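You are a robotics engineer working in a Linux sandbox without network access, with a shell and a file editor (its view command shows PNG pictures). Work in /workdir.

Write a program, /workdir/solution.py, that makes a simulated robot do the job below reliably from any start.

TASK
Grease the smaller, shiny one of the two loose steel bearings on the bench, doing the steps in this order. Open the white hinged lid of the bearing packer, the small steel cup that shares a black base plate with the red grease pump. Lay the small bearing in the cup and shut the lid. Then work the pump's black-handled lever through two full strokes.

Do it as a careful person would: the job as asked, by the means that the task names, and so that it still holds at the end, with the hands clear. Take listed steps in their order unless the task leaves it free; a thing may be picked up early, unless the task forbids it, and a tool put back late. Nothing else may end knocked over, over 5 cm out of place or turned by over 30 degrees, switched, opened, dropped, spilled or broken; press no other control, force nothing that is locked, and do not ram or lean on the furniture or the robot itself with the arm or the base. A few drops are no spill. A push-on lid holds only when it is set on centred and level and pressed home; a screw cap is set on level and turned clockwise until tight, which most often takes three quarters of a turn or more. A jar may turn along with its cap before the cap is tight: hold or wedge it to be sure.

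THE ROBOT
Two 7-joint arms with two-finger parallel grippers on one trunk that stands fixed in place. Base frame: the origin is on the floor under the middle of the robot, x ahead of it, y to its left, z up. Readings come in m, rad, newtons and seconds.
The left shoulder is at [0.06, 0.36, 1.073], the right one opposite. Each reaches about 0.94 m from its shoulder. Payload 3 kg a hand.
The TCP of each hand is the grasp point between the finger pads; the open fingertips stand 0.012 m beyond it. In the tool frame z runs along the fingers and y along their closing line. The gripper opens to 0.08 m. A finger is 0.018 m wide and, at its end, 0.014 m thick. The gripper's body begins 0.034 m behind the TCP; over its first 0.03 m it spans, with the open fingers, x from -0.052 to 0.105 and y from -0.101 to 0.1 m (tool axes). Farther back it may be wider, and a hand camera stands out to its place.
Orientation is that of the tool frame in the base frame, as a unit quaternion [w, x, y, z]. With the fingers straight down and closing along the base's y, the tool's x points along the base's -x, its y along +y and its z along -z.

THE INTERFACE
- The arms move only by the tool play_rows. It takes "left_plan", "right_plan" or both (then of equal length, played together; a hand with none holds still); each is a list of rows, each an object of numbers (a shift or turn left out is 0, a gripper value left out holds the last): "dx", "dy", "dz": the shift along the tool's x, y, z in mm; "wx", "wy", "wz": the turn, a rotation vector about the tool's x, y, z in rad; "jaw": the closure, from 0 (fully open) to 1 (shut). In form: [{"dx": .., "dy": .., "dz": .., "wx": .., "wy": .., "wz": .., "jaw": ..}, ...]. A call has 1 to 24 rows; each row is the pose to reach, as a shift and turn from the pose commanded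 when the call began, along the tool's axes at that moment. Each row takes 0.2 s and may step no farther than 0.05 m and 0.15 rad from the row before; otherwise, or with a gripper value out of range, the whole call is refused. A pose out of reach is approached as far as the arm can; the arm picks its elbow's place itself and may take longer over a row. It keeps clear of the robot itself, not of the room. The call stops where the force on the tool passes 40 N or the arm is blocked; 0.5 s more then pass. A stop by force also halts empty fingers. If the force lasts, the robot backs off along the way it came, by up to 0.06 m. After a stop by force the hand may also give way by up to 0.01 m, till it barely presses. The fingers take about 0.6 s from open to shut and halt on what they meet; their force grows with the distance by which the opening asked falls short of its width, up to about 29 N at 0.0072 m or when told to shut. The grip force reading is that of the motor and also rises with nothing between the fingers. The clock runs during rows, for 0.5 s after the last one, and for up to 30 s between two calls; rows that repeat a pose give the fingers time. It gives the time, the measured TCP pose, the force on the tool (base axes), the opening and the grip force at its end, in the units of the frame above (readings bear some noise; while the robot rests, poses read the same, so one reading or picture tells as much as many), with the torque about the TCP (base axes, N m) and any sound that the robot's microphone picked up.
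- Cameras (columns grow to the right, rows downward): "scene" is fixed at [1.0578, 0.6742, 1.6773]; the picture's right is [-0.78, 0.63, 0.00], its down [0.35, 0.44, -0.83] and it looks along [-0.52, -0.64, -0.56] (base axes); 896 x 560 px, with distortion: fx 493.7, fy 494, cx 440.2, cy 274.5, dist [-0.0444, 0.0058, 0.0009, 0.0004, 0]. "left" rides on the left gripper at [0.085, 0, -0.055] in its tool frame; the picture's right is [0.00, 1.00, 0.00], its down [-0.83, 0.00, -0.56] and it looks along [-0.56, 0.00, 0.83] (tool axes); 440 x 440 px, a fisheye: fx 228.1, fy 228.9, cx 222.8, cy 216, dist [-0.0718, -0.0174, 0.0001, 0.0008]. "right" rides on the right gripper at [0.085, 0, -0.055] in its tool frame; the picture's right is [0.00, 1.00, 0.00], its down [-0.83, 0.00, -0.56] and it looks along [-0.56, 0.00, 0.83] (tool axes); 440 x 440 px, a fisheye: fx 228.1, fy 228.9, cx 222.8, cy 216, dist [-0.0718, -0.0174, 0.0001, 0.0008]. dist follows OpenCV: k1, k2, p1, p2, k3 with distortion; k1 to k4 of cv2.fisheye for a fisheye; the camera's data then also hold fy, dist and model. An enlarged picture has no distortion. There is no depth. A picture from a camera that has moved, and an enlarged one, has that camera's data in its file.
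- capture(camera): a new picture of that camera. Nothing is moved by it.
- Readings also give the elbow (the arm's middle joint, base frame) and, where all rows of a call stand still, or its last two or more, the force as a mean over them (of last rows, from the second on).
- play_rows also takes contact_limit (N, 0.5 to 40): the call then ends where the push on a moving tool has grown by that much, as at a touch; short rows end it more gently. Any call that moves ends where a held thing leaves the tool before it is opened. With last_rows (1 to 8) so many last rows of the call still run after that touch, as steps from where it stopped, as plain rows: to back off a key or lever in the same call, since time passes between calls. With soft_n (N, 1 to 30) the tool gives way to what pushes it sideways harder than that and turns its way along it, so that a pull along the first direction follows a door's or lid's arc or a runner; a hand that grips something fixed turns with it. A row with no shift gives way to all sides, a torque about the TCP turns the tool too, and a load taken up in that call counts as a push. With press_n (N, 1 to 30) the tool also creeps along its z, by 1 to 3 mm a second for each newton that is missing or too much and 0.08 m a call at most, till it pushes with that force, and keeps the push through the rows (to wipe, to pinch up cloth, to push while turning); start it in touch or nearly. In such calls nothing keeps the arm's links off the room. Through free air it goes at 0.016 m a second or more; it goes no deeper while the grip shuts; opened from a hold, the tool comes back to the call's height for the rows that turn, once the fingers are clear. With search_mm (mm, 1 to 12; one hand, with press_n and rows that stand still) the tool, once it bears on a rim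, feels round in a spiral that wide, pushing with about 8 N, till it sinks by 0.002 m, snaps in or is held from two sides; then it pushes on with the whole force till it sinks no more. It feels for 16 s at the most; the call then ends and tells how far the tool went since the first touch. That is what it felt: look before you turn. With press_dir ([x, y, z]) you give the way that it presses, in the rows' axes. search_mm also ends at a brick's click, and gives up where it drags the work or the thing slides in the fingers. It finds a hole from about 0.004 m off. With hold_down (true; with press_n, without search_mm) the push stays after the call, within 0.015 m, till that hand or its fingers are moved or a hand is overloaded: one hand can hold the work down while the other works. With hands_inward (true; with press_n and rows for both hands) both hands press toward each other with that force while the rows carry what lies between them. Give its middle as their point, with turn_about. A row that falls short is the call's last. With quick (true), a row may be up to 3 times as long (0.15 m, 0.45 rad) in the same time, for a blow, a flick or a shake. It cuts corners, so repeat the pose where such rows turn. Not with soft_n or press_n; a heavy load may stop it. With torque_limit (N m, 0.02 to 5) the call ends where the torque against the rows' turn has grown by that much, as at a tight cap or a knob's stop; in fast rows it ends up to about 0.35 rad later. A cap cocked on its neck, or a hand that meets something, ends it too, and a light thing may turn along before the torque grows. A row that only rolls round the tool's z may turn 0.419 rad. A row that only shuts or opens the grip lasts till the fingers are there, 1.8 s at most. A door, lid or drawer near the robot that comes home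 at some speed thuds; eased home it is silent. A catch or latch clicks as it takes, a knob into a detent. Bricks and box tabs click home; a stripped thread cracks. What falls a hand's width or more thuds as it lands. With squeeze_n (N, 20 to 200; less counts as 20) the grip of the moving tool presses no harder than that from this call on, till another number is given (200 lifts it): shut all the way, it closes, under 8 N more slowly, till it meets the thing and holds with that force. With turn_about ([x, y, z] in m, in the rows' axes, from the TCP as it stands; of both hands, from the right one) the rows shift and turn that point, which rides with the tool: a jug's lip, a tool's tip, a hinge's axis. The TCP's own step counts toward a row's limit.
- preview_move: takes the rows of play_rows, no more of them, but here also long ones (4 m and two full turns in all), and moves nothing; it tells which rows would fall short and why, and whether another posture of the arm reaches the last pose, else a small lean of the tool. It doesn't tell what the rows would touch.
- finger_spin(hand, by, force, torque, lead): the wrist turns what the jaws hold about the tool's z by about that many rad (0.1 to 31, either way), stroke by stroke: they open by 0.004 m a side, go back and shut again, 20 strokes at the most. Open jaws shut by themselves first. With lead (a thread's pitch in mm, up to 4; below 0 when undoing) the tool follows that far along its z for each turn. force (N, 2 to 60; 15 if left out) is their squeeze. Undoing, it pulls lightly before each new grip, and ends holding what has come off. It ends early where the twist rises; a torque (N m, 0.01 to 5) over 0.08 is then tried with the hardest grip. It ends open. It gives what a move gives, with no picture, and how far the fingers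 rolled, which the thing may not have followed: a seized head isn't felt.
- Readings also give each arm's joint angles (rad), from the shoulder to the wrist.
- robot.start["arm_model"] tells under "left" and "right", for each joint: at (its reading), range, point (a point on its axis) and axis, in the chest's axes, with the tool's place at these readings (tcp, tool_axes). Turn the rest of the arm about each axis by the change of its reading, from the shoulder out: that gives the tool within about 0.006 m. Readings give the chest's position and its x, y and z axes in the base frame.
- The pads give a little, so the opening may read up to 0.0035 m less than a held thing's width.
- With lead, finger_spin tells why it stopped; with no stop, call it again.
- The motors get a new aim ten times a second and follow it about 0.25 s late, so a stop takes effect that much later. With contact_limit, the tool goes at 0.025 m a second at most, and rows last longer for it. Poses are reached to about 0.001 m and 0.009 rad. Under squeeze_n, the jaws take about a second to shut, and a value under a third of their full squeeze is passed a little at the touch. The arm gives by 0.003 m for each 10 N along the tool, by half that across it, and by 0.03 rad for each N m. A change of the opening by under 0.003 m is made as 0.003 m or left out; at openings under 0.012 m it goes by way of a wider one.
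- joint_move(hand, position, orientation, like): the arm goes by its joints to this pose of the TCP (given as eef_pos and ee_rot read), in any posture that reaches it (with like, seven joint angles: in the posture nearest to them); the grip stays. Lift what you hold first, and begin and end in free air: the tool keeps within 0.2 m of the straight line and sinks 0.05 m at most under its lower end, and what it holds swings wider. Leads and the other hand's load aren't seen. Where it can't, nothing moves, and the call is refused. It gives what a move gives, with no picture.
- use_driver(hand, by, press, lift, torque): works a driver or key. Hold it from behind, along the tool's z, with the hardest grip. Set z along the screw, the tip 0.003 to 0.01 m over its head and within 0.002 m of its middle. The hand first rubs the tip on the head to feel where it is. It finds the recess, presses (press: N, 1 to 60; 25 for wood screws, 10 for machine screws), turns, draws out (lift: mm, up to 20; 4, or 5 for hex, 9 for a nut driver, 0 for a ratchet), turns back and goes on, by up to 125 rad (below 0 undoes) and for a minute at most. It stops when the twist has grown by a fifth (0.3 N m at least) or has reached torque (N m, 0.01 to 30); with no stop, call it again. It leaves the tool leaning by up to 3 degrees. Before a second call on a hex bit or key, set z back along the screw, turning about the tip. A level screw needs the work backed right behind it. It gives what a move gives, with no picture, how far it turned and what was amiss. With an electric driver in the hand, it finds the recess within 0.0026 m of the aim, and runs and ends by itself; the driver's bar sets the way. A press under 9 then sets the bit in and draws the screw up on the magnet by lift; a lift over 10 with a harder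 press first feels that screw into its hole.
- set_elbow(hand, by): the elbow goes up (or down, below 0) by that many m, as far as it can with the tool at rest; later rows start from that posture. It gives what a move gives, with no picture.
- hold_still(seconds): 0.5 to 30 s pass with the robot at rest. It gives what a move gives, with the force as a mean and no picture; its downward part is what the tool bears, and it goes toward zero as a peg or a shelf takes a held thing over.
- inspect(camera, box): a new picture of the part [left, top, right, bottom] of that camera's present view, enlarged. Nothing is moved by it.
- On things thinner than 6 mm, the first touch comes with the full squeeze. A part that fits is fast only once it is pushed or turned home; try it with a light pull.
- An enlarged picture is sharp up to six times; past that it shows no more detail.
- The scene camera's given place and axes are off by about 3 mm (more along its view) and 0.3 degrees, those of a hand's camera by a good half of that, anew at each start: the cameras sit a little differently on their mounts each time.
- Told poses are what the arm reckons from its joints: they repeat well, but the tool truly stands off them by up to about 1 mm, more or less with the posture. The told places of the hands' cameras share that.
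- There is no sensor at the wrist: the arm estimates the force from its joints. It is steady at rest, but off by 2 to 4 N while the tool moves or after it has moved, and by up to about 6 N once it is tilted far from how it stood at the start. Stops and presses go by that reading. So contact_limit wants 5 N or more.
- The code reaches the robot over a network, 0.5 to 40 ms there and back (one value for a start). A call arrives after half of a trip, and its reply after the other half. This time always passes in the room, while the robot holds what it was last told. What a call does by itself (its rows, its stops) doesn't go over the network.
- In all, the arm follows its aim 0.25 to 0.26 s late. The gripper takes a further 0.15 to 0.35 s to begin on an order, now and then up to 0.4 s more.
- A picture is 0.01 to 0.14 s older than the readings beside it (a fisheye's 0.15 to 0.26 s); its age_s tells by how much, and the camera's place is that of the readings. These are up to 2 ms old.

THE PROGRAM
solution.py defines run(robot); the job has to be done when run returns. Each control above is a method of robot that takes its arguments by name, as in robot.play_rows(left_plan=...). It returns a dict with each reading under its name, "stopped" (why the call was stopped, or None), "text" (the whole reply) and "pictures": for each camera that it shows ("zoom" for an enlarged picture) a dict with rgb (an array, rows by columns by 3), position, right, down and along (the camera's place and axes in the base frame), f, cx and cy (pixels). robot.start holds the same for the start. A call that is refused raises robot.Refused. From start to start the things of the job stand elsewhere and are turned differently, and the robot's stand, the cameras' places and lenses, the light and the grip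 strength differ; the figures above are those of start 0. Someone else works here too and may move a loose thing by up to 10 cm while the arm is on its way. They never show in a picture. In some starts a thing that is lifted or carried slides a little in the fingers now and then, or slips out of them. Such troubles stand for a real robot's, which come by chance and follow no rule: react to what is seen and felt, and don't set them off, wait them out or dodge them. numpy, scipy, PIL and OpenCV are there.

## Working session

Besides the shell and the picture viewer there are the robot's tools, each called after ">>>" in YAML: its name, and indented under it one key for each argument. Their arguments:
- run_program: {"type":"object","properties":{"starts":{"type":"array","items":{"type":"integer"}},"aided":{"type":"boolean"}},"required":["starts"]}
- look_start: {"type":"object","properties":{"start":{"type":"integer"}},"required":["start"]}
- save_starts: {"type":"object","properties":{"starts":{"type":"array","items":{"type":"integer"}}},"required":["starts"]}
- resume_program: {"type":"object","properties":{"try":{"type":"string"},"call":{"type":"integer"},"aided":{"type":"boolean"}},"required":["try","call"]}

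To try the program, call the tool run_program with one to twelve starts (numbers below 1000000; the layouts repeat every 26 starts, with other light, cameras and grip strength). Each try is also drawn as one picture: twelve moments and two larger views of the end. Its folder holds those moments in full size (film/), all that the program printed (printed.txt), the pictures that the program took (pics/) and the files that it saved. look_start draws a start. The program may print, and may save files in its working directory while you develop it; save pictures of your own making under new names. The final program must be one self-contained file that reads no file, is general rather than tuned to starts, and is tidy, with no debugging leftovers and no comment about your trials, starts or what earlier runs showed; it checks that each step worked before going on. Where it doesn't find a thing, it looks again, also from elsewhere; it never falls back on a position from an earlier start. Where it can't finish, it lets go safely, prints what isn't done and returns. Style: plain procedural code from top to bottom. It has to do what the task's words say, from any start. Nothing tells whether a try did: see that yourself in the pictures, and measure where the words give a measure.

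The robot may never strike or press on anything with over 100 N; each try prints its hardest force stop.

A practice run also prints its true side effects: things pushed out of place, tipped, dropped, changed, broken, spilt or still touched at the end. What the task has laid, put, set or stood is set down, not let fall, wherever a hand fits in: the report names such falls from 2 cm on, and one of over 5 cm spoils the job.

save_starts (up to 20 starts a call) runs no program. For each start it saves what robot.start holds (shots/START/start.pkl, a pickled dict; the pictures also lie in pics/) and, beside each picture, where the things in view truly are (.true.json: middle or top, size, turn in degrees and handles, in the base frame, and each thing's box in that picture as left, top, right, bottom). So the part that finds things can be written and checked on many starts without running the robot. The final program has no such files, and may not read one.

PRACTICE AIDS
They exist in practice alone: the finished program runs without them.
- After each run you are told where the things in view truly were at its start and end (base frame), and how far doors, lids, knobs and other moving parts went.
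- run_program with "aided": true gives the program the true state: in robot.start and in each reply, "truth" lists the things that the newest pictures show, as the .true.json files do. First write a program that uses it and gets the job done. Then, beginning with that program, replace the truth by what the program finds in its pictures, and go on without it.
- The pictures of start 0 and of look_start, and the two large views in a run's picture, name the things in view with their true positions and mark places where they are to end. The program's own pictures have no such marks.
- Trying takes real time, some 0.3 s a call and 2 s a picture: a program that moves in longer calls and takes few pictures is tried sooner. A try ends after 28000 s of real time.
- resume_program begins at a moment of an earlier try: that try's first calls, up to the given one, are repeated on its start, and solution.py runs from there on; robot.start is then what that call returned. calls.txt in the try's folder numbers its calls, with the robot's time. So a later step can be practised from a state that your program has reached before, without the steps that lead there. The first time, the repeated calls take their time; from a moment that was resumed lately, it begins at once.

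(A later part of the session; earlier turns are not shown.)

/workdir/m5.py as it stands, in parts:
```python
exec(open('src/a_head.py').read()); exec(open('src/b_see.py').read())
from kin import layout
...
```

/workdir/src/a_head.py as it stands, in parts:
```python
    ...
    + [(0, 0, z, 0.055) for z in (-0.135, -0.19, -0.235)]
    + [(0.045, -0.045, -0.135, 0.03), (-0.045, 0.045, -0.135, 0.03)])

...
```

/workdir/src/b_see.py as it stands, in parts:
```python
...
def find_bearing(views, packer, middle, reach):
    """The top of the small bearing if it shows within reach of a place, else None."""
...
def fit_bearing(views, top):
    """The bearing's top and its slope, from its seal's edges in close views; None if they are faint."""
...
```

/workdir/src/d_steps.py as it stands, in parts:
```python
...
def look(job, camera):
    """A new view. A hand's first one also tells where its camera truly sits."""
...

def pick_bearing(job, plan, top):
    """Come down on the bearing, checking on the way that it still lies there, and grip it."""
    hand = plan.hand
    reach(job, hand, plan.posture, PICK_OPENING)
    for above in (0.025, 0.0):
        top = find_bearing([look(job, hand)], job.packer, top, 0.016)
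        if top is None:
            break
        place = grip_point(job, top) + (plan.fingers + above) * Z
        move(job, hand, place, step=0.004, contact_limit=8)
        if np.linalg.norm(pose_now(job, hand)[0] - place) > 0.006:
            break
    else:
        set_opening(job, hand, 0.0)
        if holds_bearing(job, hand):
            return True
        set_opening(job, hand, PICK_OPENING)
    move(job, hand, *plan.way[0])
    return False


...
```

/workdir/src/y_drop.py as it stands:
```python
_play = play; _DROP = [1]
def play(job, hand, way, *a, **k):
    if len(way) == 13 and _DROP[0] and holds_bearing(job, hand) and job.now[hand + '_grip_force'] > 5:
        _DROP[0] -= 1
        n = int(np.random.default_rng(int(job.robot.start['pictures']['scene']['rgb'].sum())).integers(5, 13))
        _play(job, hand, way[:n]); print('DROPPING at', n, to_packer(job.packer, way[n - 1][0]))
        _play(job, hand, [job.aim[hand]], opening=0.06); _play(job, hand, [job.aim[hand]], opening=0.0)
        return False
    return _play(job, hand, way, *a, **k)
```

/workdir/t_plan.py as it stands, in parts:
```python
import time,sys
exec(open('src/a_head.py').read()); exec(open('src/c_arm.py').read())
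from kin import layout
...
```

View /workdir/view/a.png

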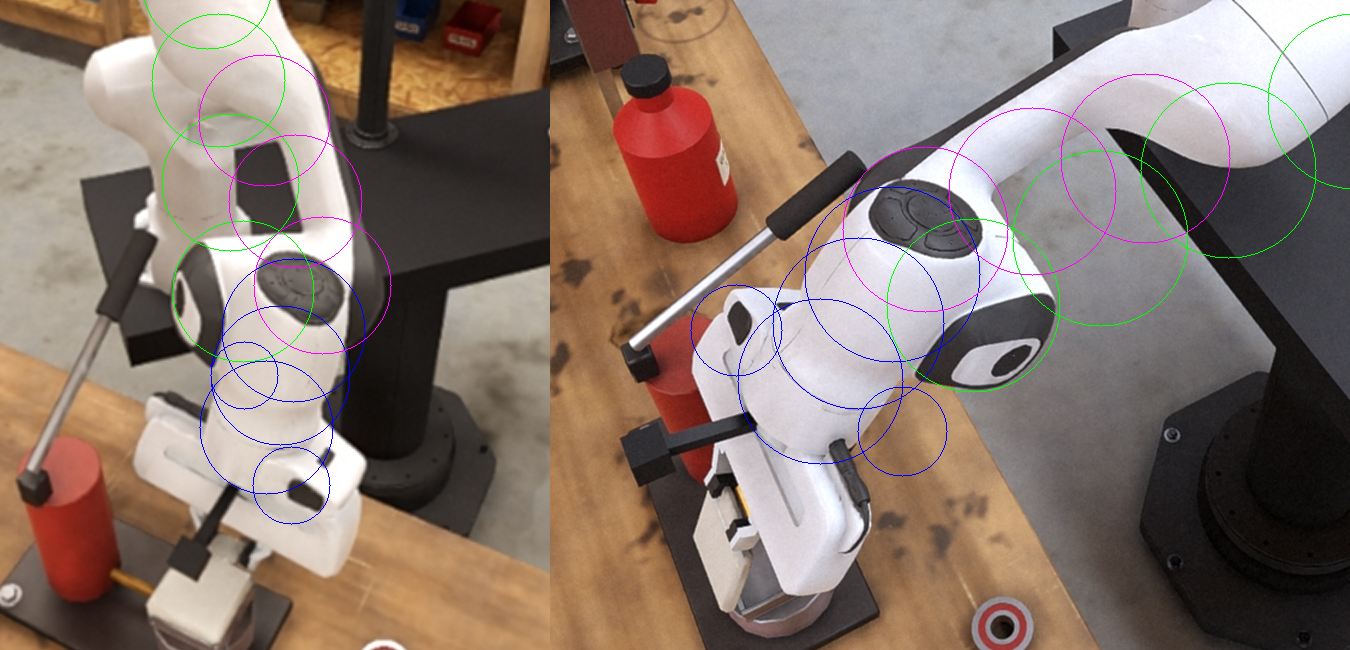

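```bash
cd /workdir && python3 - <<'PY'
def sub(p,a,b):
    s=open(p).read(); assert s.count(a)==1,(p,a,s.count(a)); open(p,'w').write(s.replace(a,b))
A,B,C,D='src/a_head.py','src/b_see.py','src/c_arm.py','src/d_steps.py'
sub(A,"[(0.045, -0.045, -0.135, 0.03), (-0.045, 0.045, -0.135, 0.03)]","[(0.035, -0.052, -0.135, 0.038), (-0.045, 0.045, -0.135, 0.03)]")
sub(D,'''def pick_bearing(job, plan, top):''','''def sight_bearing(job, hand, near):
    """The bearing's top as the hand's camera shows it, at whatever height; None if it has gone."""
    views = [look(job, hand)]
    resting = find_bearing(views, job.packer, near, 0.016)
    top = None if resting is None else fit_bearing(views, resting)[0]
    return top if top is not None and abs(top[2] - resting[2]) > 0.004 else resting


def pick_bearing(job, plan, top):''')
sub(D,"        top = find_bearing([look(job, hand)], job.packer, top, 0.016)\n","        top = sight_bearing(job, hand, top)\n")
PY
sed -i 's/integers(5, 13)/integers(9, 13)/' src/y_drop.py; ./build.sh z_dev y_drop; python3 t16.py 1.2 | cut -c1-150 | grep -o "^[0-9]* \|open [lr]-\?[0-9]*\|carry [lr]-\?[0-9]*\|lever [lr]-\?[0-9]*" | tr '\n' ' '
```

```text
1094 solution.py
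0  open l13 carry l12 lever r43 1  open l13 carry l5 lever r76 2  open l13 carry l17 lever r83 3  open l13 carry l15 lever r76 4  open l13 carry l-8 lever r86 5  open l13 carry l17 lever r9 6  open l13 carry l17 lever r42 7  open l13 carry l17 lever r86 8  open l13 carry l17 lever r76 9  open l13 carry l12 lever r86 10  open l11 carry l19 lever r50 11  open l13 carry l10 lever r84 12  open l11 carry l17 lever r42 13  open l13 carry l17 lever r42 14  open l13 carry l12 lever r97 15  open l13 carry l17 lever r84 16  open l13 carry l3 lever r84 17  open l13 carry l17 lever r84 18  open l13 carry l17 lever r84 19  open l13 carry l17 lever r84 20  open l11 carry l17 lever r50 21  open l12 carry l17 lever r42 22  open l13 carry l16 lever r91 23  open r15 carry r12 lever r34 24  open l13 carry l17 lever r84 25  open l13 carry l17 lever r43 
```

>>> run_program:
  starts: [40,9,56,82,101,45,48,50]
  aided: true

```text
start 40: the program ran to its end; ended at 165 s after 105 calls; force stops 0; side effects: wheel bearing was let fall 3 cm into its place; picture: runs/022_start40/film.png
truly, at the start (base frame, m): bearing packer lid middle [0.747, 0.12, 0.974], turned to -0.0 degrees (shut 0.0, open 105.0); wheel bearing middle [0.612, 0.238, 0.907], turned 19.0 degrees; packer cup top [0.75, 0.12, 0.95], turned -90.0 degrees; grease pump lever middle [0.653, -0.01, 1.172], turned to -0.0 degrees (shut 0.0, open 30.0)
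truly, at the end (base frame, m): bearing packer lid middle [0.747, 0.12, 0.974], turned to -0.0 degrees (shut 0.0, open 105.0); packer cup top [0.75, 0.12, 0.95], turned -90.0 degrees; grease pump lever middle [0.653, -0.01, 1.172], turned to -0.0 degrees (shut 0.0, open 30.0)
truly, parts that move: bearing packer lid turns from 0 (shut) to 105 (open) degrees: -0 at the start, -0 to 105 on the way, -0 at the end; grease pump lever turns from 0 (shut) to 30 (open) degrees: -0 at the start, -0 to -0 on the way, -0 at the end; plug drawer slides from 0 (shut) to 312 (open) mm: 0 at the start, 0 to 0 on the way, 0 at the end; bearing heater switch turns from 0 (shut) to 50 (open) degrees: -0 at the start, -0 to -0 on the way, -0 at the end; spray bottle trigger turns from 0 (shut) to 20 (open) degrees: -0 at the start, -0 to -0 on the way, -0 at the end; tire pump handle slides from 0 (shut) to 150 (open) mm: -0 at the start, -0 to -0 on the way, -0 at the end

start 9: the program ran to its end; ended at 235 s after 158 calls; force stops 0; side effects: none; picture: runs/022_start9/film.png
truly, at the start (base frame, m): bearing packer lid middle [0.747, 0.07, 0.974], turned to -0.0 degrees (shut 0.0, open 105.0); wheel bearing middle [0.817, 0.242, 0.907], turned 9.0 degrees; packer cup top [0.75, 0.07, 0.95], turned -90.0 degrees; grease pump lever middle [0.653, -0.06, 1.172], turned to -0.0 degrees (shut 0.0, open 30.0)
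truly, at the end (base frame, m): bearing packer lid middle [0.747, 0.07, 0.974], turned to -0.0 degrees (shut 0.0, open 105.0); packer cup top [0.75, 0.07, 0.95], turned -90.0 degrees; grease pump lever middle [0.653, -0.06, 1.172], turned to -0.0 degrees (shut 0.0, open 30.0)
truly, parts that move: bearing packer lid turns from 0 (shut) to 105 (open) degrees: -0 at the start, -0 to 105 on the way, -0 at the end; grease pump lever turns from 0 (shut) to 30 (open) degrees: -0 at the start, -0 to 30 on the way, -0 at the end; bearing heater switch turns from 0 (shut) to 50 (open) degrees: -0 at the start, -0 to -0 on the way, -0 at the end; plug drawer slides from 0 (shut) to 312 (open) mm: 0 at the start, 0 to 0 on the way, 0 at the end; spray bottle trigger turns from 0 (shut) to 20 (open) degrees: -0 at the start, -0 to -0 on the way, -0 at the end; tire pump handle slides from 0 (shut) to 150 (open) mm: -0 at the start, -0 to -0 on the way, -0 at the end; exhaust fan switch turns from 0 (shut) to 50 (open) degrees: -0 at the start, -0 to -0 on the way, -0 at the end

start 56: the program ran to its end; ended at 229 s after 153 calls; force stops 0; side effects: none; picture: runs/022_start56/film.png
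truly, at the start (base frame, m): bearing packer lid middle [0.747, 0.07, 0.974], turned to -0.0 degrees (shut 0.0, open 105.0); wheel bearing middle [0.851, 0.325, 0.907], turned 85.0 degrees; packer cup top [0.75, 0.07, 0.95], turned -90.0 degrees; grease pump lever middle [0.653, -0.06, 1.172], turned to -0.0 degrees (shut 0.0, open 30.0); fuel bottle cap middle [0.69, -0.34, 1.089], turned -90.0 degrees
truly, at the end (base frame, m): bearing packer lid middle [0.747, 0.07, 0.974], turned to -0.0 degrees (shut 0.0, open 105.0); packer cup top [0.75, 0.07, 0.95], turned -90.0 degrees; grease pump lever middle [0.653, -0.06, 1.172], turned to -0.0 degrees (shut 0.0, open 30.0); fuel bottle cap middle [0.69, -0.34, 1.089], turned -90.0 degrees
truly, parts that move: bearing packer lid turns from 0 (shut) to 105 (open) degrees: -0 at the start, -0 to 105 on the way, -0 at the end; grease pump lever turns from 0 (shut) to 30 (open) degrees: -0 at the start, -0 to 30 on the way, -0 at the end; bearing heater switch turns from 0 (shut) to 50 (open) degrees: -0 at the start, -0 to -0 on the way, -0 at the end; plug drawer slides from 0 (shut) to 312 (open) mm: 0 at the start, 0 to 0 on the way, 0 at the end; spray bottle trigger turns from 0 (shut) to 20 (open) degrees: -0 at the start, -0 to -0 on the way, -0 at the end; tire pump handle slides from 0 (shut) to 150 (open) mm: -0 at the start, -0 to -0 on the way, -0 at the end; exhaust fan switch turns from 0 (shut) to 50 (open) degrees: -0 at the start, -0 to -0 on the way, -0 at the end

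start 82: the program ran to its end; ended at 217 s after 138 calls; force stops 0; side effects: none; picture: runs/022_start82/film.png
truly, at the start (base frame, m): bearing packer lid middle [0.747, 0.07, 0.974], turned to -0.0 degrees (shut 0.0, open 105.0); wheel bearing middle [0.851, 0.325, 0.907], turned 85.0 degrees; packer cup top [0.75, 0.07, 0.95], turned -90.0 degrees; grease pump lever middle [0.653, -0.06, 1.172], turned to -0.0 degrees (shut 0.0, open 30.0)
truly, at the end (base frame, m): bearing packer lid middle [0.747, 0.07, 0.974], turned to -0.0 degrees (shut 0.0, open 105.0); packer cup top [0.75, 0.07, 0.95], turned -90.0 degrees; grease pump lever middle [0.653, -0.06, 1.172], turned to -0.0 degrees (shut 0.0, open 30.0)
truly, parts that move: bearing packer lid turns from 0 (shut) to 105 (open) degrees: -0 at the start, -0 to 105 on the way, -0 at the end; grease pump lever turns from 0 (shut) to 30 (open) degrees: -0 at the start, -0 to 30 on the way, -0 at the end; bearing heater switch turns from 0 (shut) to 50 (open) degrees: -0 at the start, -0 to -0 on the way, -0 at the end; plug drawer slides from 0 (shut) to 312 (open) mm: 0 at the start, 0 to 0 on the way, 0 at the end; tire pump handle slides from 0 (shut) to 150 (open) mm: -0 at the start, -0 to -0 on the way, -0 at the end; spray bottle trigger turns from 0 (shut) to 20 (open) degrees: -0 at the start, -0 to -0 on the way, -0 at the end; exhaust fan switch turns from 0 (shut) to 50 (open) degrees: -0 at the start, -0 to -0 on the way, -0 at the end

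start 101: the program ran to its end; ended at 194 s after 130 calls; force stops 1, the hardest at 40 N; side effects: none; picture: runs/022_start101/film.png
truly, at the start (base frame, m): bearing packer lid middle [0.684, -0.514, 0.974], turned to -0.0 degrees (shut 0.0, open 105.0); wheel bearing middle [0.771, -0.377, 0.907], turned -171.0 degrees; packer cup top [0.686, -0.516, 0.95], turned -135.0 degrees; grease pump lever middle [0.525, -0.54, 1.172], turned to -0.0 degrees (shut 0.0, open 30.0)
truly, at the end (base frame, m): 
truly, parts that move: bearing packer lid turns from 0 (shut) to 105 (open) degrees: -0 at the start, -0 to 105 on the way, 105 at the end; grease pump lever turns from 0 (shut) to 30 (open) degrees: -0 at the start, -0 to -0 on the way, -0 at the end; bearing heater switch turns from 0 (shut) to 50 (open) degrees: -0 at the start, -0 to -0 on the way, -0 at the end; plug drawer slides from 0 (shut) to 312 (open) mm: 0 at the start, 0 to 0 on the way, 0 at the end; spray bottle trigger turns from 0 (shut) to 20 (open) degrees: -0 at the start, -0 to -0 on the way, -0 at the end; tire pump handle slides from 0 (shut) to 150 (open) mm: -0 at the start, -0 to -0 on the way, -0 at the end

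start 45: the program ran to its end; ended at 199 s after 138 calls; force stops 0; side effects: none; picture: runs/022_start45/film.png
truly, at the start (base frame, m): bearing packer lid middle [0.797, 0.07, 0.974], turned to -0.0 degrees (shut 0.0, open 105.0); wheel bearing middle [0.755, 0.266, 0.907], turned -92.0 degrees; packer cup top [0.8, 0.07, 0.95], turned -90.0 degrees; grease pump lever middle [0.703, -0.06, 1.172], turned to -0.0 degrees (shut 0.0, open 30.0)
truly, at the end (base frame, m): bearing packer lid middle [0.797, 0.07, 0.974], turned to -0.0 degrees (shut 0.0, open 105.0); wheel bearing middle [0.801, 0.07, 0.957], turned -121.0 degrees; packer cup top [0.8, 0.07, 0.95], turned -90.0 degrees; grease pump lever middle [0.703, -0.06, 1.172], turned to -0.0 degrees (shut 0.0, open 30.0)
truly, parts that move: bearing packer lid turns from 0 (shut) to 105 (open) degrees: -0 at the start, -0 to 105 on the way, -0 at the end; grease pump lever turns from 0 (shut) to 30 (open) degrees: -0 at the start, -0 to 30 on the way, -0 at the end; bearing heater switch turns from 0 (shut) to 50 (open) degrees: -0 at the start, -0 to -0 on the way, -0 at the end; plug drawer slides from 0 (shut) to 312 (open) mm: 0 at the start, 0 to 0 on the way, 0 at the end; spray bottle trigger turns from 0 (shut) to 20 (open) degrees: -0 at the start, -0 to -0 on the way, -0 at the end; tire pump handle slides from 0 (shut) to 150 (open) mm: -0 at the start, -0 to -0 on the way, -0 at the end; exhaust fan switch turns from 0 (shut) to 50 (open) degrees: -0 at the start, -0 to -0 on the way, -0 at the end

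start 48: the program ran to its end; ended at 202 s after 133 calls; force stops 0; side effects: none; picture: runs/022_start48/film.png
truly, at the start (base frame, m): bearing packer lid middle [0.797, 0.02, 0.974], turned to -0.0 degrees (shut 0.0, open 105.0); wheel bearing middle [0.707, 0.286, 0.907], turned 156.0 degrees; packer cup top [0.8, 0.02, 0.95], turned -90.0 degrees; grease pump lever middle [0.703, -0.11, 1.172], turned to -0.0 degrees (shut 0.0, open 30.0)
truly, at the end (base frame, m): bearing packer lid middle [0.797, 0.02, 0.974], turned to -0.0 degrees (shut 0.0, open 105.0); packer cup top [0.8, 0.02, 0.95], turned -90.0 degrees; grease pump lever middle [0.703, -0.11, 1.172], turned to -0.0 degrees (shut 0.0, open 30.0)
truly, parts that move: bearing packer lid turns from 0 (shut) to 105 (open) degrees: -0 at the start, -0 to 105 on the way, -0 at the end; grease pump lever turns from 0 (shut) to 30 (open) degrees: -0 at the start, -0 to 30 on the way, -0 at the end; plug drawer slides from 0 (shut) to 312 (open) mm: 0 at the start, 0 to 0 on the way, 0 at the end; bearing heater switch turns from 0 (shut) to 50 (open) degrees: -0 at the start, -0 to -0 on the way, -0 at the end; spray bottle trigger turns from 0 (shut) to 20 (open) degrees: -0 at the start, -0 to -0 on the way, -0 at the end; tire pump handle slides from 0 (shut) to 150 (open) mm: -0 at the start, -0 to -0 on the way, -0 at the end; gasket drawer slides from 0 (shut) to 312 (open) mm: -0 at the start, -0 to -0 on the way, -0 at the end; exhaust fan switch turns from 0 (shut) to 50 (open) degrees: -0 at the start, -0 to -0 on the way, -0 at the end

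start 50: the program ran to its end; ended at 221 s after 156 calls; force stops 0; side effects: none; picture: runs/022_start50/film.png
truly, at the start (base frame, m): bearing packer lid middle [0.797, 0.07, 0.974], turned to -0.0 degrees (shut 0.0, open 105.0); wheel bearing middle [0.666, 0.096, 0.907], turned 45.0 degrees; packer cup top [0.8, 0.07, 0.95], turned -90.0 degrees; grease pump lever middle [0.703, -0.06, 1.172], turned to -0.0 degrees (shut 0.0, open 30.0)
truly, at the end (base frame, m): bearing packer lid middle [0.797, 0.07, 0.974], turned to -0.0 degrees (shut 0.0, open 105.0); packer cup top [0.8, 0.07, 0.95], turned -90.0 degrees; grease pump lever middle [0.703, -0.06, 1.172], turned to -0.0 degrees (shut 0.0, open 30.0)
truly, parts that move: bearing packer lid turns from 0 (shut) to 105 (open) degrees: -0 at the start, -0 to 105 on the way, -0 at the end; grease pump lever turns from 0 (shut) to 30 (open) degrees: -0 at the start, -0 to 30 on the way, -0 at the end; bearing heater switch turns from 0 (shut) to 50 (open) degrees: -0 at the start, -0 to -0 on the way, -0 at the end; plug drawer slides from 0 (shut) to 312 (open) mm: 0 at the start, 0 to 0 on the way, 0 at the end; spray bottle trigger turns from 0 (shut) to 20 (open) degrees: -0 at the start, -0 to -0 on the way, -0 at the end; exhaust fan switch turns from 0 (shut) to 50 (open) degrees: -0 at the start, -0 to -0 on the way, -0 at the end
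```

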